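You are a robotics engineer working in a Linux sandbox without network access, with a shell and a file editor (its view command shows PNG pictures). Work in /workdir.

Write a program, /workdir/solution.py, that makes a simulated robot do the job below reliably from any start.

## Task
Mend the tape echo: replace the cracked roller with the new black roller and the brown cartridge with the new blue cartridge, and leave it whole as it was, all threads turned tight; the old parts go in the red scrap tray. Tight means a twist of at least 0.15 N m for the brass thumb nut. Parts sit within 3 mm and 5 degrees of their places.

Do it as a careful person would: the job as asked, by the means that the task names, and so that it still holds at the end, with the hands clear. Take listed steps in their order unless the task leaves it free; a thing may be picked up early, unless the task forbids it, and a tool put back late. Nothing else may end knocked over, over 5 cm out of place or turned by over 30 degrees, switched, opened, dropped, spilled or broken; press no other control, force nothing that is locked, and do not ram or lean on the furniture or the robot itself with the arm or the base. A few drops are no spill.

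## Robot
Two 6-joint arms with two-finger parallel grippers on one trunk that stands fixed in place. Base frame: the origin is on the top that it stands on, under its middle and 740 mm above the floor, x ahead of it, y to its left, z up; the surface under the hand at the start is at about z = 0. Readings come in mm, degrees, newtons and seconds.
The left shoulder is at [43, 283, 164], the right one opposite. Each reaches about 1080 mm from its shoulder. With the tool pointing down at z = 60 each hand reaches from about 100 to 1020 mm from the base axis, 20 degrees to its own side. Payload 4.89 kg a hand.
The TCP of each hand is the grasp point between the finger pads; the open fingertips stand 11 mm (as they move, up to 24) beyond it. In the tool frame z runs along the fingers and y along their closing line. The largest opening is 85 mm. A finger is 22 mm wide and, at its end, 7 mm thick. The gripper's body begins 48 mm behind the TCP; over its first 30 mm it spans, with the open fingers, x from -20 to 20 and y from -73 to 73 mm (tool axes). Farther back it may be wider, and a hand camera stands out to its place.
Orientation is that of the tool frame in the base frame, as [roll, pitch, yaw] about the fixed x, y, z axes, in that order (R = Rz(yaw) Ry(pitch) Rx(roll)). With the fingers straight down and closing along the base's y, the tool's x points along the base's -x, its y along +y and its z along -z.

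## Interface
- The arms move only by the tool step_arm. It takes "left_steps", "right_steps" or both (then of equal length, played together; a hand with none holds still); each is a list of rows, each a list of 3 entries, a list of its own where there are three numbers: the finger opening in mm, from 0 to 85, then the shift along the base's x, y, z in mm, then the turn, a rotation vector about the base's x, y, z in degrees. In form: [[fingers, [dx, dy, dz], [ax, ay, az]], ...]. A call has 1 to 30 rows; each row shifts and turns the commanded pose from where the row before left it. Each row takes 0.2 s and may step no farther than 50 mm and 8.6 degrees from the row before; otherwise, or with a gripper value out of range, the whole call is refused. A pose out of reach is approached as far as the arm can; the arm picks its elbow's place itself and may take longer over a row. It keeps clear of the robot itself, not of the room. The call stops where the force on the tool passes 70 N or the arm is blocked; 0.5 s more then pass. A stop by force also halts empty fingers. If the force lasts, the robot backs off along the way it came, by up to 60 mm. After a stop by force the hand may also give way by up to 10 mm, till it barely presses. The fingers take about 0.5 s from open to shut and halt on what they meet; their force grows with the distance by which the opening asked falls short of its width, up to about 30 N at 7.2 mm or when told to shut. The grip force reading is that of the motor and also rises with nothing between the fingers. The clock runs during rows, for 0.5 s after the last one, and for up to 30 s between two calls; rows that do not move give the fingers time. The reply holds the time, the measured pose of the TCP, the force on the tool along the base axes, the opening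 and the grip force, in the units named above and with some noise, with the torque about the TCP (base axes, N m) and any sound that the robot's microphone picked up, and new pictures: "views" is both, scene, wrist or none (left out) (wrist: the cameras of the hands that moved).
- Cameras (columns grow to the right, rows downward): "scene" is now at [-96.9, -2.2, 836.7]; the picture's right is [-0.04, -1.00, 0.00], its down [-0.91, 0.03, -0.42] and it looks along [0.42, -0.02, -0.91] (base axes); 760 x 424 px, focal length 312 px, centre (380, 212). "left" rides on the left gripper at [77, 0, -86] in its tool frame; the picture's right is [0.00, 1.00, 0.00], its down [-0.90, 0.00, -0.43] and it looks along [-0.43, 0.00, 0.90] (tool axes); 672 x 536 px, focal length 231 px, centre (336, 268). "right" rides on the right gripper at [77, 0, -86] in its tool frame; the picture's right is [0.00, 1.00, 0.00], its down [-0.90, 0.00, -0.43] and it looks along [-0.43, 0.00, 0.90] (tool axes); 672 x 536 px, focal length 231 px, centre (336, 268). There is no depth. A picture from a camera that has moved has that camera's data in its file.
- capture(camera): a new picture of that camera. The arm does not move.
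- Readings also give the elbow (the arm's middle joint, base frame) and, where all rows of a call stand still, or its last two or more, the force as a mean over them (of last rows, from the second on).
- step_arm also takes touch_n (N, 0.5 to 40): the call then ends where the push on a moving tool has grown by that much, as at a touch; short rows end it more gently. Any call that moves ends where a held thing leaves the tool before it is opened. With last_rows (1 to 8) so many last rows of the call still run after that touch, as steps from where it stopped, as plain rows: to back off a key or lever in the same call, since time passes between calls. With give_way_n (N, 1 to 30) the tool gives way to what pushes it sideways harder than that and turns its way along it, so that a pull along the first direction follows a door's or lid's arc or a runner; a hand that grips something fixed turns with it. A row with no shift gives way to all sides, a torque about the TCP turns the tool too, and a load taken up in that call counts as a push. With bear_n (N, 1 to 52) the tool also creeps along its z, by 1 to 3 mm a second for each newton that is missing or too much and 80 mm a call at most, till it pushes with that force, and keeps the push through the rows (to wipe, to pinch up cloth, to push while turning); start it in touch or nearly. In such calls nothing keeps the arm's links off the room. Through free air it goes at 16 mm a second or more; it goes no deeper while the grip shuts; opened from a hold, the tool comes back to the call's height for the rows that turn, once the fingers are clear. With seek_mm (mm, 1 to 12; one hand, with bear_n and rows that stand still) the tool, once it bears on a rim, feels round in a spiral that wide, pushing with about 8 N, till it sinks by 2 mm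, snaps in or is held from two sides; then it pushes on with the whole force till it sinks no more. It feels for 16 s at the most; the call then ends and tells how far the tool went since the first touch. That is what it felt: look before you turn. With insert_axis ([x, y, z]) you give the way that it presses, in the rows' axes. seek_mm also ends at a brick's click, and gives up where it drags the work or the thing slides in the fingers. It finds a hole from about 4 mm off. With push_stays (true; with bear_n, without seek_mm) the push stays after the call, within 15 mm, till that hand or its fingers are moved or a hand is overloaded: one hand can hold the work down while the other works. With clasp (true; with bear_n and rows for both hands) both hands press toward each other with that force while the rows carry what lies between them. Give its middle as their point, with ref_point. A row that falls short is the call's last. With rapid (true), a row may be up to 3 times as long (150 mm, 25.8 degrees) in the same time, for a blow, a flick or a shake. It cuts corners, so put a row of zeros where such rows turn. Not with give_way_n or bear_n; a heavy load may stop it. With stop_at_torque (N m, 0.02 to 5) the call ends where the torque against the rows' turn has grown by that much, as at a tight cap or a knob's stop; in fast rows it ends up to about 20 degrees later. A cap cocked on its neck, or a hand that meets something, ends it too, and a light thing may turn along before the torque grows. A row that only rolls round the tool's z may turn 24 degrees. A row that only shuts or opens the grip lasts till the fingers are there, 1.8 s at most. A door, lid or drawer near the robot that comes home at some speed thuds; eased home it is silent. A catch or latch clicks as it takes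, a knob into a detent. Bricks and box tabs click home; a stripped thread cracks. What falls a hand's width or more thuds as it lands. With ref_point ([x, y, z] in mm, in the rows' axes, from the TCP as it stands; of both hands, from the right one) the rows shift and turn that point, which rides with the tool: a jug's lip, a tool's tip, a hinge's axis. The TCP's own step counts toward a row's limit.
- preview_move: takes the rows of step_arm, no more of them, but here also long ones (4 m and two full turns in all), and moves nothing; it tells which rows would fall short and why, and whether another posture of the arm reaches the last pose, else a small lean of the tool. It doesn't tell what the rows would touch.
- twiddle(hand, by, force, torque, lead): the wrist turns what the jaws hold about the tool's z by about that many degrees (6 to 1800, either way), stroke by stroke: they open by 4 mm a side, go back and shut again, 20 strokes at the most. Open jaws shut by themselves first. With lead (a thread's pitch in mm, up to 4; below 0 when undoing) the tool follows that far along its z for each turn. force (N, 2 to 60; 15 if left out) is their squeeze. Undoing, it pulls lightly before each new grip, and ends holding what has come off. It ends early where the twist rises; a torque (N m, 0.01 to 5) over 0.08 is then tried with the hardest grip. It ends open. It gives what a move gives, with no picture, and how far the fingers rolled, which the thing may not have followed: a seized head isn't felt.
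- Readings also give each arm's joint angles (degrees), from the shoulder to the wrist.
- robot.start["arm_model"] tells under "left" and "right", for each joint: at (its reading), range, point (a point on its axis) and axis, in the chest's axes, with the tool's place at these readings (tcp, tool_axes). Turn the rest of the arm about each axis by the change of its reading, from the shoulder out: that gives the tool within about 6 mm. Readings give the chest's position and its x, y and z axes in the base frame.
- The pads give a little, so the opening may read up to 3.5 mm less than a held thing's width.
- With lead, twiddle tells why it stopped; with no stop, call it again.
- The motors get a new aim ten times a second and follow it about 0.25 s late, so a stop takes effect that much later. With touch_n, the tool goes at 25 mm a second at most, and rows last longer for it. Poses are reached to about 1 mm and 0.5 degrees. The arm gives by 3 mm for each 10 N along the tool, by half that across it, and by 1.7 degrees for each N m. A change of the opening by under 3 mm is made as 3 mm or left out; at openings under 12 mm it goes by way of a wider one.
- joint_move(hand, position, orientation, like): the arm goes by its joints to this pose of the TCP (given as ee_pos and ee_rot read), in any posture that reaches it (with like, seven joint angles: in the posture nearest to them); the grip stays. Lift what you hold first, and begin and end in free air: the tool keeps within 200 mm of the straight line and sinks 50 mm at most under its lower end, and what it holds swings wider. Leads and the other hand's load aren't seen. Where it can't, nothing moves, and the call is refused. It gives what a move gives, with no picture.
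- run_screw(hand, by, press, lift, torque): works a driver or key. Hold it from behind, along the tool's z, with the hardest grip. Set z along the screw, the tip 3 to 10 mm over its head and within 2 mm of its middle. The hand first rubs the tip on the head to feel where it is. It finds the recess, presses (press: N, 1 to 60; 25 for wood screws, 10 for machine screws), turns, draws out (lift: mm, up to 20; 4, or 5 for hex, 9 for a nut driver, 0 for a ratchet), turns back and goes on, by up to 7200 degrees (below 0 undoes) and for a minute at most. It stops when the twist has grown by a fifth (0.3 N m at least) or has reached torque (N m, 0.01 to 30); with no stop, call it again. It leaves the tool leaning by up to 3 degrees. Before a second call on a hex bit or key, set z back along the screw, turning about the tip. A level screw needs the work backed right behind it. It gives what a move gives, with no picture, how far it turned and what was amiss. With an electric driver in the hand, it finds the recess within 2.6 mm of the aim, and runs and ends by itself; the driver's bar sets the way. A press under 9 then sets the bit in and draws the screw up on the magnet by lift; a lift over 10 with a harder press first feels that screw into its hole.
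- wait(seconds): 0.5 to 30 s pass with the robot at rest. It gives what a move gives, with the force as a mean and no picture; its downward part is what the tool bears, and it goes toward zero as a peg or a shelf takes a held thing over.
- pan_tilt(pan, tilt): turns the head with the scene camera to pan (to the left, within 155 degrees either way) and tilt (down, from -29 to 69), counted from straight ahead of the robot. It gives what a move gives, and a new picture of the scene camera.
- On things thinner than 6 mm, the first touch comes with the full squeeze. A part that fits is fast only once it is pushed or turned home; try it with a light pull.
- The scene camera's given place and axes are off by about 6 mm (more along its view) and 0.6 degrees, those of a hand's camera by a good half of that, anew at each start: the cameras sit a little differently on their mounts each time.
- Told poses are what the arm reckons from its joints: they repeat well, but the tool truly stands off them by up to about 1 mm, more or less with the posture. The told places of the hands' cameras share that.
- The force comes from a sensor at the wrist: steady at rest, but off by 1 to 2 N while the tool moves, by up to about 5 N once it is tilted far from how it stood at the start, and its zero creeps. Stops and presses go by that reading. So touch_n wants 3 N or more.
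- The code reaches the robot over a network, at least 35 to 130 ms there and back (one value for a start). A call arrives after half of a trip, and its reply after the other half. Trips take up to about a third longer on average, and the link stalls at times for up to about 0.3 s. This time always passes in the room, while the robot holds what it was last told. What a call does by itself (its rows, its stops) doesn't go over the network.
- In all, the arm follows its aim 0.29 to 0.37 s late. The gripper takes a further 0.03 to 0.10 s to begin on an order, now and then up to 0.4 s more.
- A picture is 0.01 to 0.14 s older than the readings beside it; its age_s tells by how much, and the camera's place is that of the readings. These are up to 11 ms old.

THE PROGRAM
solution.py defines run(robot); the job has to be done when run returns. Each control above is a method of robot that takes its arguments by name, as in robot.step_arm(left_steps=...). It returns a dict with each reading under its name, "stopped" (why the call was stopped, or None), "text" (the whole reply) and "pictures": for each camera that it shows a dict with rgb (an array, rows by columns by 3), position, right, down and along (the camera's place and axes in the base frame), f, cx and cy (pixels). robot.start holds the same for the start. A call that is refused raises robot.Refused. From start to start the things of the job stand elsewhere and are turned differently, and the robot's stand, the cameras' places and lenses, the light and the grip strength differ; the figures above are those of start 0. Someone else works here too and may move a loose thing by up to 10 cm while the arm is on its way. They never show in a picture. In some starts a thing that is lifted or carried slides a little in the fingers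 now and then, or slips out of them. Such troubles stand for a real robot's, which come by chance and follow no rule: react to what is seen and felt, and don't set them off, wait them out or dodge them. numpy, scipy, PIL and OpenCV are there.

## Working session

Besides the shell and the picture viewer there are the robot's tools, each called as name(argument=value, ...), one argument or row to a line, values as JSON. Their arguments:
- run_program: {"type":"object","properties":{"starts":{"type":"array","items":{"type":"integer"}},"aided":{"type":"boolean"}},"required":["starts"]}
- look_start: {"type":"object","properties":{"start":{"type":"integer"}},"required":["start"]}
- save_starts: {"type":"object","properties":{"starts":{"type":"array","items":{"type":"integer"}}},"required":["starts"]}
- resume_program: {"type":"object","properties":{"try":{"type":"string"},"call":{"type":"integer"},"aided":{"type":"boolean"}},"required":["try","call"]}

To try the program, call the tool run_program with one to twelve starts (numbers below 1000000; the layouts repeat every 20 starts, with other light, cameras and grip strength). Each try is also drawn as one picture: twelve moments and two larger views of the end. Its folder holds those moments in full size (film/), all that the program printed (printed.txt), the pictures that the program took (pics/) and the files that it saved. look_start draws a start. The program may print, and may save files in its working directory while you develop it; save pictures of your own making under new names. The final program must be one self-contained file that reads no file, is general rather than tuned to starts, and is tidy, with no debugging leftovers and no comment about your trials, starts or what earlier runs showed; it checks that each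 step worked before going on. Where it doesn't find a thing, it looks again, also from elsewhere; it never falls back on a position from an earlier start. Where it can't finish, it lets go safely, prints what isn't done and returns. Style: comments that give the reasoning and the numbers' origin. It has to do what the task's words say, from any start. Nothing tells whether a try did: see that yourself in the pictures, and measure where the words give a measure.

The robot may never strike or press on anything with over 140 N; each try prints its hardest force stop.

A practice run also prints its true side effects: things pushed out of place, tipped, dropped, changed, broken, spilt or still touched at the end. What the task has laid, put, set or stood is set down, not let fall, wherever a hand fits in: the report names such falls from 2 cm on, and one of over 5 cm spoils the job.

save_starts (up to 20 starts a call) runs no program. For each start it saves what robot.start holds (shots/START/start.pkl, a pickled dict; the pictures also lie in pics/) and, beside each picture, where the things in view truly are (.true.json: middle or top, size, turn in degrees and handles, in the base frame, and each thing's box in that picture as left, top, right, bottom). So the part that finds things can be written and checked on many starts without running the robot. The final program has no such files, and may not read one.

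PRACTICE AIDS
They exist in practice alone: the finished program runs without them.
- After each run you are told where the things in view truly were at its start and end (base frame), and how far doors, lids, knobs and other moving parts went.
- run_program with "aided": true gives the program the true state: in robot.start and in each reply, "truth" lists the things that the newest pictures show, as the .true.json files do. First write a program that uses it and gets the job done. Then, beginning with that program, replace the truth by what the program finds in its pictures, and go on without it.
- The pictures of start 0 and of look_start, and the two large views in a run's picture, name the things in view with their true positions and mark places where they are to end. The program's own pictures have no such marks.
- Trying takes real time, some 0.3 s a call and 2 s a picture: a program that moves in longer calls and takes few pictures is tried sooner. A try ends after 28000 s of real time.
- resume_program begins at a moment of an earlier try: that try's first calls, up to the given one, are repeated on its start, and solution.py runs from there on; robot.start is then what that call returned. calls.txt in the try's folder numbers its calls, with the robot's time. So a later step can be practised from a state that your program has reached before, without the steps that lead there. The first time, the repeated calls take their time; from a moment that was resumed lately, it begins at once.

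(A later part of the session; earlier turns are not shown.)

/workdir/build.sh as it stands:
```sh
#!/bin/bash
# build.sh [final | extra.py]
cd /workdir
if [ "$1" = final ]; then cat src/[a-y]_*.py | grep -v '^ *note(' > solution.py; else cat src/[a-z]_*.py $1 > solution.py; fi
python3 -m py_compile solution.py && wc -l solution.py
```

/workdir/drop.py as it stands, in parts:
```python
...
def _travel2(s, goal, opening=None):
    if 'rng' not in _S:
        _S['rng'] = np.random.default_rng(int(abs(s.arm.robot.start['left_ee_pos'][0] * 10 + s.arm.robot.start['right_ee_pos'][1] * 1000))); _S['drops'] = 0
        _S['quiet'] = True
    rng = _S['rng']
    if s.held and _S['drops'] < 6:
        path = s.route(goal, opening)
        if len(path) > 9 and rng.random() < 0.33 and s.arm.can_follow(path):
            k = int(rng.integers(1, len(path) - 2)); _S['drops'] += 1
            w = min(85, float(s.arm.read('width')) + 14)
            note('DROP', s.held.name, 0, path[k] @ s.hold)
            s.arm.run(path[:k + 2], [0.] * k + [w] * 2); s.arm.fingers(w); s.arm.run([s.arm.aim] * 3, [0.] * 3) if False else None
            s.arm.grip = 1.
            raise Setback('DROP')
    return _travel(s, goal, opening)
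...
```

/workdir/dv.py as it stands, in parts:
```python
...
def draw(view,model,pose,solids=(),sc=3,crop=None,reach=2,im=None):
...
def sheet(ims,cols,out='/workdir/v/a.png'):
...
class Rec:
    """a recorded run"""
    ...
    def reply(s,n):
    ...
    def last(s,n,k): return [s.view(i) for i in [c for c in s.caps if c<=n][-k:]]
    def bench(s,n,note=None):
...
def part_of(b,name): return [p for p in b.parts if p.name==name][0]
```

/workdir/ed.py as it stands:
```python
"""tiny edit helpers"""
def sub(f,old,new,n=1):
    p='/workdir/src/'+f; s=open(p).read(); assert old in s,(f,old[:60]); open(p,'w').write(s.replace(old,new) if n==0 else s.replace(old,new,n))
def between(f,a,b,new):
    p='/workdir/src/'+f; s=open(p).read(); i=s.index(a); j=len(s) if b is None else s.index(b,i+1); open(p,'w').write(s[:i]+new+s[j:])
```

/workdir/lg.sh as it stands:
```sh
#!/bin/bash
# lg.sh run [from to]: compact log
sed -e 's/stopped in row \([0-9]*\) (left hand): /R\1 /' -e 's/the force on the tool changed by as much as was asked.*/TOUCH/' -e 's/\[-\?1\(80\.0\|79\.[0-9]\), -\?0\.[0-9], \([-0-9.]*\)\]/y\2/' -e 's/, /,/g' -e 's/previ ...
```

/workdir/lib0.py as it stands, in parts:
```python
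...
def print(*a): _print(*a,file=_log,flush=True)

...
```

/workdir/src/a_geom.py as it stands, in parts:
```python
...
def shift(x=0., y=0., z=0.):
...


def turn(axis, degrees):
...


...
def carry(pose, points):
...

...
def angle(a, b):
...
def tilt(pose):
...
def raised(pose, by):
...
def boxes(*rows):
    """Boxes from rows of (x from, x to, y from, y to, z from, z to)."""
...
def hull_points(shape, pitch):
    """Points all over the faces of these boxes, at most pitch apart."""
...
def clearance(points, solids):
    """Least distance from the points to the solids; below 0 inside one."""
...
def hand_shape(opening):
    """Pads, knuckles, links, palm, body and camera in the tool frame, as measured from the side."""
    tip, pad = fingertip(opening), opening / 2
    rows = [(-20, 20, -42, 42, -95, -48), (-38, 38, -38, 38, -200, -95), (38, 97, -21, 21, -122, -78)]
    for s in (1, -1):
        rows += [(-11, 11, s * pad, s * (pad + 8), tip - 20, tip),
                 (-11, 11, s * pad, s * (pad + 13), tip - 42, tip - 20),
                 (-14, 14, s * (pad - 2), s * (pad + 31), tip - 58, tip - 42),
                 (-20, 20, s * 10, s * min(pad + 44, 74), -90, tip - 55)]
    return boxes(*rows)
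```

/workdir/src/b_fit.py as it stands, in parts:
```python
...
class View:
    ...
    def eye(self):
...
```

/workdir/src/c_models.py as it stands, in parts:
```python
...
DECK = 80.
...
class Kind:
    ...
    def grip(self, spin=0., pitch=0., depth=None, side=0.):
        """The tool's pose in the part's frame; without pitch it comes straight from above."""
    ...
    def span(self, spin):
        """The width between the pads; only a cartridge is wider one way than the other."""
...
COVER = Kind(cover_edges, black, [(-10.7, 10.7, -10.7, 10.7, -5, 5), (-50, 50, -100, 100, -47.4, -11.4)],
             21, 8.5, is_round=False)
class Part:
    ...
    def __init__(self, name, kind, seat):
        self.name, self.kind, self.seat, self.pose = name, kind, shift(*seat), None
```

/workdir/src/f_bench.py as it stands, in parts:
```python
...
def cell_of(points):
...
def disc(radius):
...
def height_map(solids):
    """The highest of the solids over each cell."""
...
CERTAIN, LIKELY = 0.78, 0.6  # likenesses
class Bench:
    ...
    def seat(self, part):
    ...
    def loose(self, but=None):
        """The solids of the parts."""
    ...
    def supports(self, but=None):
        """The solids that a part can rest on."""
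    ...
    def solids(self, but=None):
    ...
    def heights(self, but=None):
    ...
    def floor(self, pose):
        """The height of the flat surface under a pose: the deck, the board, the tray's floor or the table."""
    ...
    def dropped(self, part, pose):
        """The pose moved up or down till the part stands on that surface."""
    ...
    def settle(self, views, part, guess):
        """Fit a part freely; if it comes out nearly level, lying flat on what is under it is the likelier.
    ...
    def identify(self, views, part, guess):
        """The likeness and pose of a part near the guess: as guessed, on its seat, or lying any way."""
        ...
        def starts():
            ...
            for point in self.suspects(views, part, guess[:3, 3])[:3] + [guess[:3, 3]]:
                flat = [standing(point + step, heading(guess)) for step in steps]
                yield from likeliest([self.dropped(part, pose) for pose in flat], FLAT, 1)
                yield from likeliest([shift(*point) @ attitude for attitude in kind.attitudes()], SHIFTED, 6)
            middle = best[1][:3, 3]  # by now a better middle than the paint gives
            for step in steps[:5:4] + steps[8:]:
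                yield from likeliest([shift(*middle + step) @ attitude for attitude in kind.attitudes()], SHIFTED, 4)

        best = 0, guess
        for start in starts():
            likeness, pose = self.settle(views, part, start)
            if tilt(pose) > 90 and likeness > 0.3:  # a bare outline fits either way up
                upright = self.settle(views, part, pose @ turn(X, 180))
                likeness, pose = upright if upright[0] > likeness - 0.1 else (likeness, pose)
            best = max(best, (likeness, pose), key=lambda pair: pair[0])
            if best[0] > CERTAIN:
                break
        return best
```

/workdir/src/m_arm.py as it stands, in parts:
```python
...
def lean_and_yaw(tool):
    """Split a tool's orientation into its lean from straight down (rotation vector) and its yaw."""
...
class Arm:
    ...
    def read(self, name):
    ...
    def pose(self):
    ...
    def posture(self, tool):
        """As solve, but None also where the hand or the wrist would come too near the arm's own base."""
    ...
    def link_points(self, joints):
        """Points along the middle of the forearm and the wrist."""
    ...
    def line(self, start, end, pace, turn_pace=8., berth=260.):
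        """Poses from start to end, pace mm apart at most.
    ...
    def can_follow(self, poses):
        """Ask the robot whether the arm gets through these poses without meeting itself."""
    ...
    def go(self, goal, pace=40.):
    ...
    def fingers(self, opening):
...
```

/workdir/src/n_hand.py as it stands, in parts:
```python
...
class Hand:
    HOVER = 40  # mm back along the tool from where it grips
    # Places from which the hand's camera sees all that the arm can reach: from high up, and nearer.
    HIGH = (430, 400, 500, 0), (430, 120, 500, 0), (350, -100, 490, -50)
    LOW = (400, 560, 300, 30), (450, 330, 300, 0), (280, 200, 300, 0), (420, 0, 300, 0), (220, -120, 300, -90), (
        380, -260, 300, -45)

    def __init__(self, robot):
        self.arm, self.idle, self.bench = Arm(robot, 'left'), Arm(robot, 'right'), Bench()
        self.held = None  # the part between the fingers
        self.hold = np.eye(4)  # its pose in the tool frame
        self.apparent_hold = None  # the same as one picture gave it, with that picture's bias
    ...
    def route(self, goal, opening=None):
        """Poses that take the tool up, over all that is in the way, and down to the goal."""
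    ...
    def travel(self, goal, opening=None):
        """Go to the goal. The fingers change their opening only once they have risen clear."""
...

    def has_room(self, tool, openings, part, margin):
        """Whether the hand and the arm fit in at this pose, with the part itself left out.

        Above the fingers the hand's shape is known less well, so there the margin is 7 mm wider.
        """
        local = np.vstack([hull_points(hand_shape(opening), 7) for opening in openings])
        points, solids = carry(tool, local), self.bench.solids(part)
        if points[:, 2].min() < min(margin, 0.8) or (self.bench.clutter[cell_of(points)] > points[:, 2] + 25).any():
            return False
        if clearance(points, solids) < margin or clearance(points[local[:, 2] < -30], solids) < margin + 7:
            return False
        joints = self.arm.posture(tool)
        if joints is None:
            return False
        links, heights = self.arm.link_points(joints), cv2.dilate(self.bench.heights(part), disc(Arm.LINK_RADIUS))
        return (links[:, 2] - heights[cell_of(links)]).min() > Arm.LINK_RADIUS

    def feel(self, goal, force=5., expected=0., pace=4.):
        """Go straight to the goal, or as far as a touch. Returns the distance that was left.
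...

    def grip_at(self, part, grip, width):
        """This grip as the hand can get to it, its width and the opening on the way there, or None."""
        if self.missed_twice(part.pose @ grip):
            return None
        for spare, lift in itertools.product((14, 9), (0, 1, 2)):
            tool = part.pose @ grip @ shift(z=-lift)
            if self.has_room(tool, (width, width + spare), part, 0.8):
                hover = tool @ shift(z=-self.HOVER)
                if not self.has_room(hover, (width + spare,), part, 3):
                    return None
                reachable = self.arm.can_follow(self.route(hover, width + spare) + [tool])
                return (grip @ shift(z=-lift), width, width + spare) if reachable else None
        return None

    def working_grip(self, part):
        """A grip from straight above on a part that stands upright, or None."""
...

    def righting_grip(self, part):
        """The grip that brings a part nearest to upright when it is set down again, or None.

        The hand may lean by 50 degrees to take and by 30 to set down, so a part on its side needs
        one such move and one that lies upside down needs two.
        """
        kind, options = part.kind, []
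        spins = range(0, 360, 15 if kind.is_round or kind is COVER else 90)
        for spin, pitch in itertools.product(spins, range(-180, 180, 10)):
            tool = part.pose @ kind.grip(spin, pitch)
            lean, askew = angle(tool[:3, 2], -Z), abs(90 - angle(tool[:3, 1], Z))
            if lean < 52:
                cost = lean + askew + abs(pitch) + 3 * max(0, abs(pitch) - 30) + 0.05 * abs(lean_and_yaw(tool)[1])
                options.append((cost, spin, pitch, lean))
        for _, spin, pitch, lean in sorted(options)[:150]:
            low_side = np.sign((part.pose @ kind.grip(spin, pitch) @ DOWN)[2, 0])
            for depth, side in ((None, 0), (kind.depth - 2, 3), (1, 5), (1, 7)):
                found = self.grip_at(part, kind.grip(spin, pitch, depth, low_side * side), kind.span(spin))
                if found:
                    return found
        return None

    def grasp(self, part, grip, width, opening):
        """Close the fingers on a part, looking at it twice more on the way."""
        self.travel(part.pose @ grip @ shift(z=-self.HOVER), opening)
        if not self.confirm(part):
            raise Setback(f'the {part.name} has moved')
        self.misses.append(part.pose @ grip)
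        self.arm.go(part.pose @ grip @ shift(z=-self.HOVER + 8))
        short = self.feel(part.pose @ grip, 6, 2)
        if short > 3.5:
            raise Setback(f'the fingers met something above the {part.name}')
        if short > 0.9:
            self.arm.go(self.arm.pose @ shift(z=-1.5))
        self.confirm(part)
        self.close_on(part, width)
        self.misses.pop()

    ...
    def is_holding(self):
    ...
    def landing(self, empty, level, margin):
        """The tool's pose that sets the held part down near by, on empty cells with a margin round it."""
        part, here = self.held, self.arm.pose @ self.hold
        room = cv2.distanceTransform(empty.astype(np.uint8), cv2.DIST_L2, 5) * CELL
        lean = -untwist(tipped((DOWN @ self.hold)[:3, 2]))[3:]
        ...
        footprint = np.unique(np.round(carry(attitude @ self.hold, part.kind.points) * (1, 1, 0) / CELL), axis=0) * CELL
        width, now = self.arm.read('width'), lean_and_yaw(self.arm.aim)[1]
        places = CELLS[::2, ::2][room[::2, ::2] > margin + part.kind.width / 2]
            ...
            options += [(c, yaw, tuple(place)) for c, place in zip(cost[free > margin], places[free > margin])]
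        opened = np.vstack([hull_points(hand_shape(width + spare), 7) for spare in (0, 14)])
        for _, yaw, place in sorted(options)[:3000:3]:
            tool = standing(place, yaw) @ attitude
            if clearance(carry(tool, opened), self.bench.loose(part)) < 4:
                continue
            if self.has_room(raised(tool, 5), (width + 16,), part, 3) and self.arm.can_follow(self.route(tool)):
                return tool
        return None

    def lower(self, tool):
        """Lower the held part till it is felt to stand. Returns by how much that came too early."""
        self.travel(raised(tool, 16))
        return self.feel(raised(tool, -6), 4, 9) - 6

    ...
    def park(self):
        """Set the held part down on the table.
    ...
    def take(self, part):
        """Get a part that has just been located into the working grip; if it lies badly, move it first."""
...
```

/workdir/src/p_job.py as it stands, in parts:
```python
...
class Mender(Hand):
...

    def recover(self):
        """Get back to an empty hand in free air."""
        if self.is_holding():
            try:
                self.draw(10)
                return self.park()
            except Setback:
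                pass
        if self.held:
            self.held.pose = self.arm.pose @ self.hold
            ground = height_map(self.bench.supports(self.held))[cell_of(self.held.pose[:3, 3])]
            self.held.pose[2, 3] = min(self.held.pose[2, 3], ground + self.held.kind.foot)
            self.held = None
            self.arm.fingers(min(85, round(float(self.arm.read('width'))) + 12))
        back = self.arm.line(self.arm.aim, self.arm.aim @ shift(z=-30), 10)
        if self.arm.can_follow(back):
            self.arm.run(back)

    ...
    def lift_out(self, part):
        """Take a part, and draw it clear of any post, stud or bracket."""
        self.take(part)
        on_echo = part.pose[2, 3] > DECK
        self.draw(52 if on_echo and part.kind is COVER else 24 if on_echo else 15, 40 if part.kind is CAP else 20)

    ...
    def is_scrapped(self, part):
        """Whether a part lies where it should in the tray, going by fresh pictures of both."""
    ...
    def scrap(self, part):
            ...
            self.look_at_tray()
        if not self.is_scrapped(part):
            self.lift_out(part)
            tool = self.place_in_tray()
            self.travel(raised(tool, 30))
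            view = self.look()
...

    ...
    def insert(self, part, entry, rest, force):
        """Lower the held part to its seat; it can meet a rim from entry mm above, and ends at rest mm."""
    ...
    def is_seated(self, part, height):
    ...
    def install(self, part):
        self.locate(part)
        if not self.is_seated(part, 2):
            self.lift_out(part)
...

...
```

```bash
cd /workdir && for s in 155 156 157 160; do echo "=== $s"; ./lg.sh 038_start$s | awk '/DROP [a-z]/{buf=""} {if($0~/\*|PRINT/ && $0!~/echo echo/) buf=buf"\n"$0} END{print buf}' | cut -c1-135 | head -17; done
```

```text
=== 155

 * 280 DROP new roller 0.00 [284.6 15.4 148.5] yaw -11.0 | err [ -83.4 -144.6 133.5] t0 y-46.0
PRINT Trying again: DROP.
 * 291 inspect new roller 0.90 [297.3 37.9 86.2] yaw -10.8 | err [-0.7 -0.1 -0.8] t0 y-51.0
 * 297 inspect new roller 0.86 [296.9 37.5 86.3] tilt 8.5 yaw -10.9 | err [-1.1 -0.5 -0.7] t0 y-51.0
PRINT Trying again: the fingers cannot get at the new roller.
 * 305 inspect new roller 0.84 [297. 37.9 86.2] yaw -10.8 | err [-1. -0.1 -0.8] t0 y-51.0
PRINT Trying again: the fingers cannot get at the new roller.
 * 313 inspect new roller 0.83 [297.1 38. 86.2] yaw -10.8 | err [-0.9 0. -0.8] t0 y-51.0
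PRINT Trying again: the fingers cannot get at the new roller.
 * 321 inspect new roller 0.80 [297. 38. 86.2] yaw -10.9 | err [-1. -0. -0.8] t0 y-51.0
PRINT Trying again: the fingers cannot get at the new roller.
 * 329 inspect new roller 0.83 [297.1 37.9 86.2] yaw -10.9 | err [-0.9 -0.1 -0.8] t0 y-51.0
PRINT Trying again: the fingers cannot get at the new roller.
 * 337 inspect new roller 0.85 [296.8 37.7 86.6] tilt 8.3 yaw -0.3 | err [-1.2 -0.3 -0.4] t0 y-51.0
PRINT Trying again: the fingers cannot get at the new roller.
 * 345 inspect new roller 0.89 [296.6 37.5 86.8] tilt 8.2 yaw -0.2 | err [-1.4 -0.5 -0.2] t0 y-51.0
=== 156

 * 179 DROP cover 0.00 [288.6 241.2 164.2] tilt 0.1 yaw 8.4 | err [ 77.6 195.2 36.8] t0 y-87.0
PRINT Trying again: DROP.
 * 190 inspect cover 0.31 [340.5 42.4 91.8] tilt 180.0 yaw -146.5 | err [ 16.5 -204.6 75.2] t143 y-90.0
 * 205 inspect cover 0.31 [346.3 -23.8 78.8] yaw 91.3 | err [ 22.3 -270.8 21.4] t143 y-90.0
 * 211 inspect cover 0.28 [362.3 -17.8 65.1] yaw 89.9 | err [ 38.3 -264.8 7.7] t143 y-90.0
 * 217 inspect cover 0.45 [332.3 97.3 146.9] tilt 89.9 yaw 14.6 | err [ 3.2 -129.9 109.9] t143 y-90.0
 * 223 inspect cover 0.25 [339. -11.7 94.6] tilt 91.1 yaw -98.1 | err [ -2.5 -269.2 58. ] t143 y-90.0
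 * 247 inspect cover 0.32 [357.5 -13. 68.2] yaw 90.8 | err [ 33.5 -260. 10.8] t143 y-90.0
 * 253 inspect cover 0.60 [347. -42.8 55.8] tilt 178.4 yaw -136.4 | err [ 22.7 -290.3 39.2] t143 y-90.0
 * 259 inspect cover 0.40 [228.6 187.5 125.6] tilt 90.5 yaw 29.4 | err [-105.4 -41.7 88.7] t143 y-90.0
 * 265 inspect cover 0.66 [242.1 246.2 101.4] tilt 93.6 yaw 134.6 | err [-96.4 -15. 65.6] t143 y-90.0
 * 271 inspect cover 0.30 [359.3 -5.5 65.8] yaw 91.1 | err [ 35.3 -252.5 8.4] t143 y-90.0
 * 271 trace Traceback (most recent call last):
PRINT Stopped: the cover is not to be seen. Not done: take off the cover; pull off the red cap; scrap the cracked roller; fit the new r
=== 157

 * 1875 DROP brown cartridge 0.00 [385.2 435.5 97.2] tilt 7.5 yaw -42.4 | err [ 84.2 170.5 80.2] t12 y-97.0
PRINT Trying again: DROP.
 * 1886 inspect cracked roller 0.87 [ 279.6 -139.8 10.6] yaw 0.2 | err [ 0.6 0.2 -0.4] t0 y-11.0
 * 1895 inspect brown cartridge 0.75 [396. 423.5 10.4] yaw -52.7 | err [-0. 0.5 -0.6] t1 y-143.0
 * 1901 inspect brown cartridge 0.69 [396. 423.5 10.3] yaw 127.5 | err [-0. 0.5 -0.7] t1 y-143.0
PRINT Trying again: the fingers cannot get at the brown cartridge.
 * 1912 inspect cracked roller 0.87 [ 279.7 -139.6 10.5] yaw 0.2 | err [ 0.7 0.4 -0.5] t0 y-11.0
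 * 1921 inspect brown cartridge 0.64 [395.9 423.4 10.3] yaw -52.4 | err [-0.1 0.4 -0.7] t1 y-143.0
 * 1927 inspect brown cartridge 0.69 [396.1 423.5 10.1] yaw -52.4 | err [ 0.1 0.5 -0.9] t1 y-143.0
PRINT Trying again: the fingers cannot get at the brown cartridge.
 * 1938 inspect cracked roller 0.90 [ 279.7 -139.5 10.4] yaw 0.2 | err [ 0.7 0.5 -0.6] t0 y-11.0
 * 1947 inspect brown cartridge 0.62 [396.2 423.6 10.3] yaw 127.6 | err [ 0.2 0.6 -0.7] t1 y-143.0
 * 1953 inspect brown cartridge 0.70 [396.2 423.5 10.2] yaw 127.5 | err [ 0.2 0.5 -0.8] t1 y-143.0
PRINT Trying again: the fingers cannot get at the brown cartridge.
 * 1958 trace Traceback (most recent call last):
PRINT Stopped: too many setbacks. Not done: scrap the brown cartridge; fit the blue cartridge; put on the cover; tighten the left thumb
=== 160

 * 426 DROP blue cartridge 0.00 [287. 233.1 52.6] tilt 0.1 yaw -4.3 | err [ 8. -411.9 42.6] t0 y-90.0
PRINT Trying again: DROP.
 * 437 inspect blue cartridge 0.88 [278.3 251.9 15.7] tilt 9.8 yaw -4.9 | err [ 1.3 0.9 -0.3] t10 y-95.0
 * 443 inspect blue cartridge 0.95 [278.4 251.8 15.8] tilt 10.1 yaw -4.8 | err [ 1.4 0.8 -0.2] t10 y-95.0
 * 447 confirm blue cartridge 0.96 [278. 251.8 15.8] tilt 10.1 yaw -5.1 | err [ 1. 0.8 -0.2] t10 y-95.0
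 * 450 confirm blue cartridge 0.86 [277.7 251.8 15.7] tilt 10.1 yaw -5.1 | err [ 0.7 0.8 -0.3] t10 y-95.0
 * 452 hold blue cartridge 0.95 [278.4 252.7 14.9] tilt 10.3 yaw -5.3 | err [ 0.4 0.7 -1.1] t10 y-96.0 [ 0.5 0.71 -0.82 0.14 -0.23 -0.2
 * 465 inspect blue cartridge 0.94 [281.2 644.4 10. ] yaw -15.3 | err [1.2 1.4 0. ] t0 y-105.0
 * 469 confirm blue cartridge 0.89 [281.1 644.5 10. ] yaw -15.3 | err [ 1.1 1.5 -0. ] t0 y-105.0
 * 472 confirm blue cartridge 0.87 [280.9 644.5 10. ] yaw -15.4 | err [ 0.9 1.5 -0. ] t0 y-105.0
 * 474 hold blue cartridge 0.87 [281.6 645.7 9.4] tilt 0.1 yaw -15.4 | err [ 0.6 0.7 -0.6] t0 y-105.0 [ 0.4 0.83 -0.57 0.01 -0.1 -0.02]
 * 479 hold blue cartridge 0.79 [292.2 48. 108.1] tilt 0.2 yaw -6.4 | err [ 1.2 -0. -0.9] t0 y-96.0 [ 0.91 0.72 -0.94 0.04 0.15 0.04]
 * 482 insert blue cartridge 5.66 [290.4 46.9 95.2] tilt 0.1 yaw -6.4 | err [ -0.6 -1.1 -13.8] t0 y-96.0
 * 483 seek blue cartridge 0.26 [289. 46.5 89.8] tilt 0.3 yaw -7.3 | err [ -2. -1.5 -19.2] t0 y-96.0
 * 491 inspect blue cartridge 0.94 [290.8 47. 89.6] yaw -7.1 | err [ 0.8 0. -0.4] t0 y-97.0
 * 491 seated blue cartridge 0.00 [290.8 47. 89.6] yaw -7.1 | err [ 0.8 0. -0.4] t0 y-97.0 [0.27 0.05 0.86]
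```

```bash
cd /workdir && echo 160; ./lg.sh 038_start160 575 640 | grep -v "echo echo" | cut -c1-140 | grep "\*\|PRINT\|pv" | head -14; echo 157; grep -c preview runs/038_start157/log.txt; ./lg.sh 038_start157 400 1880 | grep "\*\|PRINT" | grep -v "echo echo\|confirm\|cracked" | cut -c1-135 | tail -22
```

```text
160
 * 588 inspect left thumb nut 0.83 [296.4 100. 123.4] yaw -153.1 | err [ 1.4 -0. -0.2] t0 y-51.0
 * 588 seated left thumb nut 0.00 [296.4 100. 123.4] yaw -153.1 | err [ 1.4 -0. -0.2] t0 y-51.0 [ 0.08 -0.22 0.01]
 * 588 done tighten the left thumb nut 
 * 594 inspect right thumb nut 0.88 [469.9 -97.4 8.2] yaw 53.6 | err [ 0.9 0.6 -0.4] t0 y120.0
PRINT Trying again: the fingers cannot get at the right thumb nut.
 * 602 inspect right thumb nut 0.86 [469.8 -97.3 8.2] yaw 53.6 | err [ 0.8 0.7 -0.4] t0 y120.0
PRINT Trying again: the fingers cannot get at the right thumb nut.
 * 610 inspect right thumb nut 0.86 [469.6 -97.3 8.2] yaw 53.6 | err [ 0.6 0.7 -0.4] t0 y120.0
PRINT Trying again: the fingers cannot get at the right thumb nut.
 * 618 inspect right thumb nut 0.86 [469.6 -97.3 8.2] yaw 53.6 | err [ 0.6 0.7 -0.4] t0 y120.0
PRINT Trying again: the fingers cannot get at the right thumb nut.
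 * 626 inspect right thumb nut 0.86 [469.6 -97.4 8.3] yaw 53.6 | err [ 0.6 0.6 -0.3] t0 y120.0
PRINT Trying again: the fingers cannot get at the right thumb nut.
 * 634 inspect right thumb nut 0.85 [469.6 -97.3 8.2] yaw 53.6 | err [ 0.6 0.7 -0.4] t0 y120.0
157
1211
PRINT Trying again: the arm cannot get there.
 * 968 inspect brown cartridge 0.81 [254.3 119.8 91.5] tilt 180.0 yaw -173.9 | err [-3.7 -0.2 1.5] t0 y-84.0
 * 977 hold brown cartridge 0.96 [259.8 120.2 88. ] tilt 177.6 yaw -173.7 | err [ 1.8 0.2 -2. ] t0 y-84.0 [-5.13 0.13 3.53 -0.13 2.39 0
PRINT Trying again: the arm cannot get there.
 * 1200 inspect brown cartridge 0.82 [254.5 119.5 90.9] tilt 180.0 yaw -174.0 | err [-2.5 -0.5 0.9] t0 y-84.0
 * 1209 hold brown cartridge 0.78 [259.6 119.8 88.4] tilt 177.5 yaw -173.7 | err [ 1.6 -0.2 -1.6] t0 y-84.0 [-5.36 0.05 2.55 -0.21 2.5 
PRINT Trying again: the arm cannot get there.
 * 1485 inspect brown cartridge 0.81 [254.6 119.6 90.8] tilt 180.0 yaw -174.1 | err [-2.4 0.6 0.8] t0 y-84.0
 * 1494 hold brown cartridge 0.92 [259.2 119.8 88.2] tilt 177.7 yaw -173.7 | err [ 2.2 -0.2 -1.8] t0 y-84.0 [-4.92 -0.03 2.59 -0.33 2.2
PRINT Trying again: the arm cannot get there.
 * 1793 inspect brown cartridge 0.84 [254.2 120.5 90.6] tilt 175.5 yaw -174.9 | err [-3.8 0.5 0.6] t0 y-84.0
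 * 1802 hold brown cartridge 0.87 [255.6 120. 88.2] tilt 165.0 yaw -173.6 | err [-2.4 -1. -1.8] t0 y-84.0 [ -1.59 -0.3 2.43 -0.05 -10.6
 * 1816 inspect brown cartridge 0.81 [248.7 685.8 10. ] yaw -178.8 | err [0.7 0.8 0. ] t0 y-89.0
 * 1822 inspect brown cartridge 0.63 [248.6 685.9 10.2] yaw -178.6 | err [0.6 0.9 0.2] t0 y-89.0
 * 1831 hold brown cartridge 0.82 [248.2 686.8 10.5] tilt 0.2 yaw 1.0 | err [0.2 0.8 0.5] t0 y-89.0 [-0.37 0.54 0.37 0.06 0.17 -0.15]
 * 1834 DROP brown cartridge 0.00 [280.8 281.3 95.4] tilt 0.2 yaw 1.0 | err [ 32.8 -404.7 85.4] t0 y-89.0
PRINT Trying again: DROP.
 * 1854 inspect brown cartridge 0.85 [301.1 265.8 17.6] tilt 12.4 yaw -7.3 | err [0.1 0.8 0.6] t13 y-97.0
 * 1860 inspect brown cartridge 0.76 [301. 265.4 18.2] tilt 12.9 yaw -7.6 | err [-0. 0.4 1.2] t13 y-97.0
 * 1872 hold brown cartridge 0.85 [301.3 265.2 17.6] tilt 12.3 yaw -7.2 | err [0.3 0.2 0.6] t12 y-97.0 [ 0.15 0.1 -0.5 0.21 -0.52 -0.14
 * 1875 DROP brown cartridge 0.00 [385.2 435.5 97.2] tilt 7.5 yaw -42.4 | err [ 84.2 170.5 80.2] t12 y-97.0
PRINT Trying again: DROP.
```

```bash
cd /workdir && cat > why.py <<'E'
from dv import *
import collections,time
class Fake:
    def __init__(s,r): s.start=r.calls[0][2]
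def setup(run,name,n=None):
    r=Rec(run); m=Mender(Fake(r))
    x=[x for x in r.notes if x['tag']=='inspect' and x['name']==name and (n is None or x['n']<=n)][-1]
    m.bench=r.bench(0,x); p=part_of(m.bench,name); p.pose=x['pose']; m.arm.reply=r.reply(x['n']); m.arm.aim=m.arm.pose; m.arm.can_follow=lambda p:True; m.arm.mount=x['mount']
    return r,m,p,x
def why(m,p,tool,openings):
    b=m.bench; local=np.vstack([hull_points(hand_shape(o),7) for o in openings]); pts=carry(tool,local)
    names=[k for k,v in (('echo',b.echo),('tray',b.tray),('board',b.board)) if v is not None]+[q.name for q in b.parts if q is not p and q.pose is not None]+['leaflet']
    out={n:(round(clearance(pts,[s]),1),round(clearance(pts[local[:,2]<-30],[s]),1)) for n,s in zip(names,b.solids(p)) if clearance(pts,[s])<9}
    j=m.arm.posture(tool)
    if j is not None:
        links=m.arm.link_points(j); h=cv2.dilate(b.heights(p),disc(58)); out['links']=round((links[:,2]-h[cell_of(links)]).min()-58)
    else: out['posture']=None
    out['clut']=round(float((pts[:,2]+25-b.clutter[cell_of(pts)]).min())); out['z']=round(pts[:,2].min(),1)
    return out
E
python3 - <<'E' 2>&1 | sed 's/np.float64//g'
from why import *
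ims=[]
for run,name in (('038_start160','right thumb nut'),('038_start155','new roller'),('038_start157','brown cartridge')):
    r,m,p,x=setup(run,name); print(run,p.pose[:3,3],'in echo',(inv(m.bench.echo)@p.pose)[:3,3],'leaflet',m.bench.leaflet[:3,3])
    for spin in (range(0,180,45) if p.kind.is_round else (0,90)):
        w=p.kind.span(spin); print('  ',spin,why(m,p,p.pose@p.kind.grip(spin),(w,w+9)))
    ims+=[draw(v,p.kind.edges,p.pose,sc=2,crop=420) for v in r.last(x['n'],1)]
r,m,p,x=setup('038_start157','brown cartridge',968); ims+=[draw(v,p.kind.edges,p.pose,sc=3,crop=420) for v in r.last(x['n'],2)]
sheet(ims,5)
E
./lg.sh 038_start160 | grep "DROP [a-z]\|inspect right" | cut -c1-110 | head -8;  ./lg.sh 038_start157 350 720 | grep "\*\|PRINT" | grep -v "echo echo\|confirm" | cut -c1-135 | tail -8
```

```text
038_start160 [469.58 -97.36   8.24] in echo [221.35 -92.65   8.67] leaflet [479.51  29.95  -0.59]
   0 {'leaflet': ((-17.7), (-11.7)), 'links': 37, 'clut': 27, 'z': (2.4)}
   45 {'leaflet': ((-20.4), (-14.1)), 'links': 37, 'clut': 27, 'z': (2.4)}
   90 {'leaflet': ((-20.9), (-20.9)), 'posture': None, 'clut': 27, 'z': (2.4)}
   135 {'leaflet': ((-29.4), (-29.4)), 'links': 37, 'clut': 27, 'z': (2.4)}
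038_start155 [297.01  38.09  86.16] in echo [49.6  73.8  86.16] leaflet [476.76 -20.58  -0.51]
   0 {'echo': ((-1.3), (6.3)), 'brown cartridge': ((-8.7), (36.4)), 'links': 90, 'clut': 106, 'z': (81.4)}
   45 {'echo': ((-1.1), (6.3)), 'brown cartridge': ((-1.6), (36.4)), 'links': 90, 'clut': 106, 'z': (81.4)}
   90 {'echo': ((-0.9), (6.3)), 'brown cartridge': ((1.3), (36.3)), 'links': 90, 'clut': 106, 'z': (81.4)}
   135 {'echo': ((-0.2), (8.2)), 'brown cartridge': ((-8.7), (36.3)), 'posture': None, 'clut': 106, 'z': (81.4)}
038_start157 [396.2  423.53  10.2 ] in echo [196.26 319.15  10.08] leaflet [381.23  68.46   2.46]
   0 {'links': 72, 'clut': -38, 'z': (7.2)}
   90 {'right thumb nut': ((-3.1), (44.4)), 'posture': None, 'clut': -38, 'z': (7.2)}
 * 108 inspect right thumb nut 0.90 [278. -69.2 123.7] yaw -6.3 | err [1. 0.8 0.1] t0 y-96.0
 * 150 DROP right thumb nut 0.00 [378. -63.2 116.2] tilt 0.1 yaw 57.5 | err [101. 6.8 -8.4] t0 y-96.0
 * 161 inspect right thumb nut 0.93 [469.5 -97.4 8.2] yaw 53.6 | err [ 0.5 0.6 -0.4] t0 y120.0
 * 167 inspect right thumb nut 0.85 [469.9 -97.4 8.2] yaw 53.6 | err [ 0.9 0.6 -0.4] t0 y120.0
 * 305 DROP red cap 0.00 [431.7 -43.6 37. ] tilt 0.1 yaw -6.3 | err [-0.3 -0.6 31.5] t0 y-89.0
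 * 426 DROP blue cartridge 0.00 [287. 233.1 52.6] tilt 0.1 yaw -4.3 | err [ 8. -411.9 42.6] t0 y-90.0
 * 594 inspect right thumb nut 0.88 [469.9 -97.4 8.2] yaw 53.6 | err [ 0.9 0.6 -0.4] t0 y120.0
 * 602 inspect right thumb nut 0.86 [469.8 -97.3 8.2] yaw 53.6 | err [ 0.8 0.7 -0.4] t0 y120.0
 * 407 tray red scrap tray 0.62 [ 263.2 -174.5 0. ] yaw -28.7 | err [ -0.8 1.5 -13. ] t0 y-118.0 [-0.03 -0.81 0. -0. -0. -0.42]
 * 418 inspect cracked roller 0.86 [ 279.8 -139.8 10.3] yaw 0.2 | err [ 0.8 0.2 -0.7] t0 y-11.0
 * 427 inspect brown cartridge 0.80 [254.3 119.9 91.5] tilt 180.0 yaw -174.4 | err [-3.7 -0.1 1.5] t0 y-84.0
 * 436 hold brown cartridge 0.98 [259.4 119.8 88. ] tilt 177.1 yaw -173.8 | err [ 1.4 -0.2 -2. ] t0 y-84.0 [-4.91 -0.11 3.46 -0.27 2.86
PRINT Trying again: the arm cannot get there.
 * 654 inspect cracked roller 0.84 [ 279.9 -139.7 10.2] yaw 0.2 | err [ 0.9 0.3 -0.8] t0 y-11.0
 * 663 inspect brown cartridge 0.81 [254.4 120. 91.6] tilt 180.0 yaw -174.1 | err [-3.6 -1. 1.6] t0 y-84.0
 * 672 hold brown cartridge 0.95 [259.4 119.6 88.1] tilt 177.3 yaw -174.1 | err [ 1.4 -0.4 -1.9] t0 y-84.0 [-4.88 -0.05 3.51 -0.16 2.67
```

View /workdir/v/a.png

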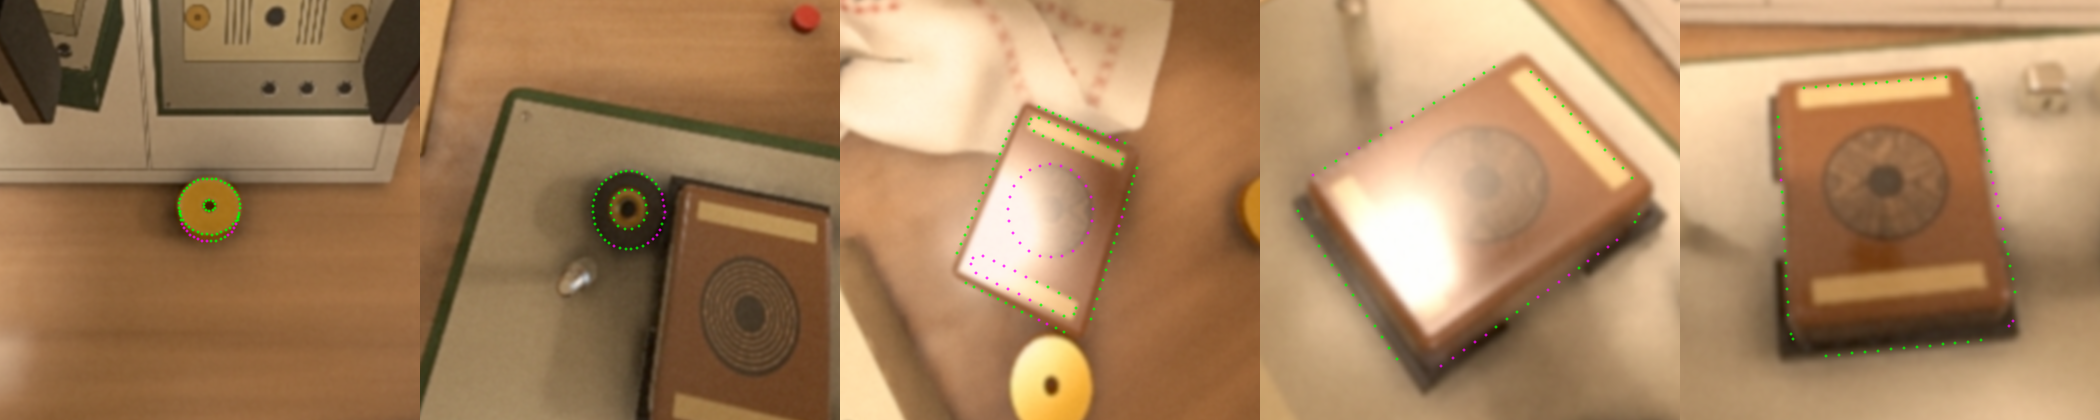

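```bash
cd /workdir && cat idtest.py | head -40; python3 - <<'E' 2>&1 | sed 's/np.float64//g'
from why import *
for n in (427,663,968,1793):
    r,m,p,x=setup('038_start157','brown cartridge',n); b=m.bench; vs=r.last(x['n'],2)
    l,P=b.settle(vs,p,b.seat(p)); print(n,round(l,2),P[:3,3],round(tilt(P)),'| got',round(x['score'],2))
E
```

```text
"""idtest.py pattern runs...: identify again on the recorded close views"""
exec(open('/workdir/dv.py').read())
import time
KEY={'red cap':'roller cap','new roller':'black roller','cover':'head cover'}; OFF={'nut':-1.6,'head cover':-20.4,'roller cap':.5}
pat=sys.argv[1]
for run in sys.argv[2:]:
    R=Rec(run)
    for k,x in enumerate(R.notes):
        if x['tag']!='inspect' or not any(q in x['name'] for q in pat.split(',')): continue
        n=x['n']; b=R.bench(n,x); p=part_of(b,x['name']); V=R.last(n,2); key='nut' if 'nut' in p.name else KEY.get(p.name,p.name)
        if b.board is None or x['n']<62:
            H=[R.view(i,x['mount']) for i in R.caps[:3]]; b.find_board(H)
        ts=[t for v in V for t in tr(v.truth or [],key)]
        mid=np.mean([v.tool[:3,3] for v in V],0); t=min(ts,key=lambda t:norm((t['centre']-mid)[:2])) if ts else None
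        near=t is not None and norm((t['centre']-mid)[:2])<90
        guess=shift(*(np.array(t['centre'])+(4,-3,4))) if near else shift(*mid[:2],10)
        if near and norm(guess[:3,3]-b.seat(p)[:3,3])<9: guess=b.seat(p)
        t0=time.time(); l,P=b.identify(V,p,guess); dt=time.time()-t0
        e=(carry(P,OFF.get(key,0)*Z)-t['centre']).round(1) if t else None
        print(run[9:],n,p.name,'near' if near else 'ABSENT','old %.2f new %.2f'%(x['score'],l),'tilt %.0f/%s'%(tilt(P),t and t['tilt']),e,'z',round(P[2,3]),'%.1fs'%dt)
427 0.75 [257.82 120.57  90.28] 0 | got 0.8
663 0.72 [257.87 120.98  90.36] 0 | got 0.81
968 0.75 [257.74 120.59  90.37] 0 | got 0.81
1793 0.76 [257.72 120.72  90.73] 0 | got 0.84
```

```bash
cd /workdir && cat > /tmp/e.py <<'E'
import sys; sys.path.insert(0,'/workdir')
from ed import *
between('f_bench.py',"        best = 0, guess\n        for start in starts():",None,'''        def rank(result):
            """An underside is a bare outline, which fits more easily than a face with marks on it."""
            return result[0] - (tilt(result[1]) > 120) * (0.1 if kind.is_round else 0.15)

        best = 0, guess
        for start in starts():
            found = [self.settle(views, part, start)]
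            if tilt(found[0][1]) > 60 and found[0][0] > 0.3:
                found.append(self.settle(views, part, found[0][1] @ turn(X, 180)))
            best = max(best, *found, key=rank)
            if rank(best) > CERTAIN:
                break
        return best
''')
sub('a_geom.py','''    return boxes(*rows)
''','''    return boxes(*rows)


@functools.cache
def hand_points(*openings):
    return np.vstack([hull_points(hand_shape(opening), 7) for opening in openings])
''')
between('n_hand.py',"    def has_room(","        joints = self.arm.posture(tool)",'''    def has_room(self, tool, openings, part, margin):
        """Whether the hand and the arm fit in at this pose, with the part itself left out.

        Above the fingers the hand's shape is known less well, so there the margin is 7 mm wider.
        A margin below 0 lets the fingers brush things, cloth included.
        """
        local = hand_points(*np.round(openings))
        points, solids = carry(tool, local), self.bench.solids(part)
        tips, body = local[:, 2] > 5, local[:, 2] < -30
        if points[:, 2].min() < min(abs(margin), 0.8):
            return False
        if (self.bench.clutter[cell_of(points)] > points[:, 2] + (25 if margin > 0 else 70)).any():
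            return False
        for group, least in ((tips, margin), (body, margin + 7), (~tips & ~body, margin)):
            if clearance(points[group], solids) < least:
                return False
''')
sub('n_hand.py',"def grip_at(self, part, grip, width):","def grip_at(self, part, grip, width, margin=0.8):")
sub('n_hand.py',"(width, width + spare), part, 0.8):","(width, width + spare), part, margin):")
sub('n_hand.py',"(width + spare,), part, 3):","(width + spare,), part, margin + 2):")
between('n_hand.py',"    def righting_grip(","    def grasp(",'''    def righting_grip(self, part):
        """The grip that brings a part nearest to upright when it is set down again, or None.

        The hand may lean by 50 degrees to take and by 30 to set down, so a part on its side needs
        one such move and one that lies upside down needs two. Where room is short, the pads take
        it less deep or off their middle.
        """
        kind, options = part.kind, []
        spins = range(0, 360, 15 if kind.is_round or kind is COVER else 90)
        for spin, pitch in itertools.product(spins, range(-180, 180, 10)):
            tool = part.pose @ kind.grip(spin, pitch)
            lean, askew = angle(tool[:3, 2], -Z), abs(90 - angle(tool[:3, 1], Z))
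            if lean < 52:
                cost = lean + askew + abs(pitch) + 3 * max(0, abs(pitch) - 30) + 0.05 * abs(lean_and_yaw(tool)[1])
                options.append((cost, spin, pitch))
        offsets = [(None, 0), (kind.depth - 2, 3), (1, 5), (None, 7), (1, 7)] + [(None, 16)] * (kind.width > 40)
        for margin, (_, spin, pitch), (depth, side) in itertools.product((0.8, -1.5), sorted(options)[:240], offsets):
            for aside in {side, -side}:
                found = self.grip_at(part, kind.grip(spin, pitch, depth, aside), kind.span(spin), margin)
                if found:
                    return found
        return None

''')
sub('n_hand.py',"""        opened = np.vstack([hull_points(hand_shape(width + spare), 7) for spare in (0, 14)])
""","")
sub('n_hand.py',"""            if clearance(carry(tool, opened), self.bench.loose(part)) < 4:
                continue
            if self.has_room(raised(tool, 5), (width + 16,), part, 3) and self.arm.can_follow(self.route(tool)):
                return tool
""","""            if (clearance(carry(tool, hand_points(width, width + 14)), self.bench.loose(part)) > 4
                    and self.has_room(raised(tool, 5), (width + 16,), part, 3)
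                    and self.arm.can_follow(self.route(raised(tool, self.OVER)))
                    and self.arm.can_follow([tool])):
                return tool
""")
sub('n_hand.py',"width, now = self.arm.read('width'), lean","width, now = round(float(self.arm.read('width'))), lean")
sub('n_hand.py',"    HOVER = 40  # mm back along the tool from where it grips\n","    HOVER = 40  # mm back along the tool from where it grips\n    OVER = 30  # mm above where it sets a part down\n")
sub('n_hand.py',"""        self.travel(raised(tool, 16))
""","""        self.travel(raised(tool, self.OVER))
        self.arm.go(raised(tool, 16))
""")
sub('p_job.py',"self.travel(raised(tool, 30))","self.travel(raised(tool, self.OVER))")
between('p_job.py',"    def recover(","        back = self.arm.line(",'''    def recover(self):
        """Get back to an empty hand in free air. A part that cannot be parked is set down where it is."""
        if self.is_holding():
            with contextlib.suppress(Setback):
                self.draw(10)
                return self.park()
        if self.is_holding():
            with contextlib.suppress(Setback):
                self.feel(raised(self.arm.aim, -self.arm.aim[2, 3]), 4, np.inf)
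        if self.held:
            part, self.held = self.held, None
            part.pose, part.fell = self.arm.pose @ self.hold, True
            ground = height_map(self.bench.supports(part))[cell_of(part.pose[:3, 3])]
            part.pose[2, 3] = min(part.pose[2, 3], ground + part.kind.foot)
            self.arm.fingers(min(85, round(float(self.arm.read('width'))) + 12))
''')
sub('c_models.py',"""        self.name, self.kind, self.seat, self.pose = name, kind, shift(*seat), None
""","""        self.name, self.kind, self.seat, self.pose = name, kind, shift(*seat), None
        self.fell = False  # if so, it is set down afresh even where it has landed well
""")
sub('p_job.py',"""        self.take(part)
        on_echo =""","""        part.fell = False
        self.take(part)
        on_echo =""")
sub('p_job.py',"""        if not self.is_scrapped(part):
            self.lift_out""","""        if not self.is_scrapped(part) or part.fell:
            self.lift_out""")
sub('p_job.py',"        if not self.is_seated(part, 2):","        if not self.is_seated(part, 2) or part.fell:")
E
python3 /tmp/e.py && ./build.sh && awk 'length>120{print FILENAME": "FNR}' src/[a-y]*.py; python3 - <<'E' 2>&1 | sed 's/np.float64//g'
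from why import *
for n in (427,663,968,1793):
    r,m,p,x=setup('038_start157','brown cartridge',n); b=m.bench; vs=r.last(x['n'],2)
    l,P=b.identify(vs,p,b.seat(p)); print(n,round(l,2),P[:3,3],round(tilt(P)))
for run,name in (('038_start160','right thumb nut'),('038_start155','new roller'),('038_start157','brown cartridge')):
    r,m,p,x=setup(run,name); t=time.time(); g=m.righting_grip(p)
    if g: T=p.pose@g[0]; print(run,round(time.time()-t,1),'lean',angle(T[:3,2],-Z).round(),'hold',(inv(g[0]))[:3,3],g[1:],why(m,p,T,g[1:]))
    else: print(run,None,time.time()-t)
E
```

```text
1950 solution.py
427 0.75 [257.82 120.57  90.27] 0
663 0.72 [257.87 120.99  90.35] 0
968 0.75 [257.74 120.59  90.37] 0
1793 0.76 [257.78 120.77  90.61] 0
038_start160 0.3 lean 0.0 hold [-7.    0.   18.43] ((26.0), (40.0)) {'leaflet': ((2.1), (9.7)), 'links': 37, 'clut': 27, 'z': (2.4)}
038_start155 19.8 lean 0.0 hold [ 7.    0.   19.56] (24, 38) {'echo': ((-1.3), (6.3)), 'brown cartridge': ((-0.9), (36.4)), 'links': 90, 'clut': 106, 'z': (81.4)}
038_start157 0.2 lean 0.0 hold [-16.    -0.    18.25] (50, 64) {'links': 72, 'clut': 4, 'z': (7.2)}
```

```bash
cd /workdir && cat > /tmp/e.py <<'E'
import sys; sys.path.insert(0,'/workdir')
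from ed import *
sub('n_hand.py',"""                    and self.arm.can_follow(self.route(raised(tool, self.OVER)))
                    and self.arm.can_follow([tool])):
""","""                    and self.can_get_to(tool, raised(tool, self.OVER))):
""")
sub('n_hand.py',"""                reachable = self.arm.can_follow(self.route(hover, width + spare) + [tool])
""","""                reachable = self.can_get_to(tool, hover, width + spare)
""")
sub('n_hand.py','''    def has_room(''','''    def can_get_to(self, tool, by_way_of, opening=None):
        path = self.route(by_way_of, opening)
        return self.arm.can_follow(path) and self.arm.can_follow(path + [tool])

    def has_room(''')
sub('p_job.py',"-self.arm.aim[2, 3]), 4, np.inf)","-self.arm.aim[2, 3]), 4)")
E
python3 /tmp/e.py; cat > /tmp/rp.py <<'E'
import sys; sys.path.insert(0,'/workdir')
from why import *
rng=np.random.default_rng(int(sys.argv[1])); t0=time.time(); N=collections.Counter()
runs=['037_start%d'%s for s in range(141,153)]
while time.time()-t0<480:
    run=rng.choice(runs); name=rng.choice(['right thumb nut','new roller','red cap','blue cartridge'])
    r=Rec(run); x=[x for x in r.notes if x['tag']=='hold' and x['name']==name][-1]; m=Mender(Fake(r)); m.bench=b=r.bench(0,x); p=part_of(b,name)
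    m.arm.reply=r.reply(x['n']); m.arm.aim=raised(m.arm.pose,150); m.arm.can_follow=lambda p:True
    for k in range(6):
        while True:
            where=rng.choice(['deck','near','near'])
            xy=carry(b.echo,[rng.uniform(-85,85),rng.uniform(-130,130),0]) if where=='deck' else carry(b.echo,[rng.uniform(-110,260),rng.uniform(-330,380),0])
            att=turn(Z,rng.uniform(0,360))@(turn(Y,[0,0,90,180][rng.integers(4)]) if p.kind.is_round else np.eye(4))
            P=b.dropped(p,shift(*xy)@att); c=clearance(carry(raised(P,.5),p.kind.points),b.solids(p))
            fl=b.floor(P); side=clearance(carry(raised(P,.5),p.kind.points[carry(P,p.kind.points)[:,2]>fl+3]),[s for s in b.solids(p)])
            if c>0 and (where=='near' or fl==DECK) and b.clutter[cell_of(P[:3,3])]<30 and xy[0]>110: break
        p.pose=P; g=m.working_grip(p); how='work'
        if not g: g=m.righting_grip(p); how='right' if g else 'NONE'
        N[where,how]+=1
        if not g: print(run[-3:],name,where,(inv(b.echo)@P)[:3,3].round(),'abs',P[:2,3].round(),round(tilt(P)),flush=True)
print(sorted(N.items()))
E
(python3 /tmp/rp.py 1 > /tmp/rp1.txt 2>&1 &) ; python3 /tmp/rp.py 2 > /tmp/rp2.txt 2>&1; sleep 20; cat /tmp/rp1.txt /tmp/rp2.txt | sed 's/np.str_//g'
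```

```text
Still running in the background as job /tmp/bash_jobs.1000/7499618cab30 (pid 2095).
```

```bash
cat /tmp/rp1.txt /tmp/rp2.txt | sed 's/np.str_//g'
```

```text
146 red cap near [ -35. -144.    5.] abs [ 133. -214.] 0
152 red cap near [  90. -179.    6.] abs [ 317. -118.] 180
144 red cap deck [ 31. -16.  88.] abs [241. -42.] 90
[((('deck'), 'NONE'), 1), ((('deck'), 'right'), 16), ((('deck'), 'work'), 10), ((('near'), 'NONE'), 2), ((('near'), 'right'), 41), ((('near'), 'work'), 26)]
144 right thumb nut near [ -78. -149.   13.] abs [ 158. -192.] 90
152 new roller near [ 136. -271.    7.] abs [ 383. -198.] 180
146 red cap near [101.  45.   5.] abs [289. -42.] 0
[((('deck'), 'right'), 10), ((('deck'), 'work'), 13), ((('near'), 'NONE'), 3), ((('near'), 'right'), 41), ((('near'), 'work'), 23)]
```

```bash
cd /workdir && sed -i 's/; s.arm.run(\[s.arm.aim\] \* 3, \[0.\] \* 3) if False else None//' drop.py && ./build.sh drop.py
```

```text
1978 solution.py
```

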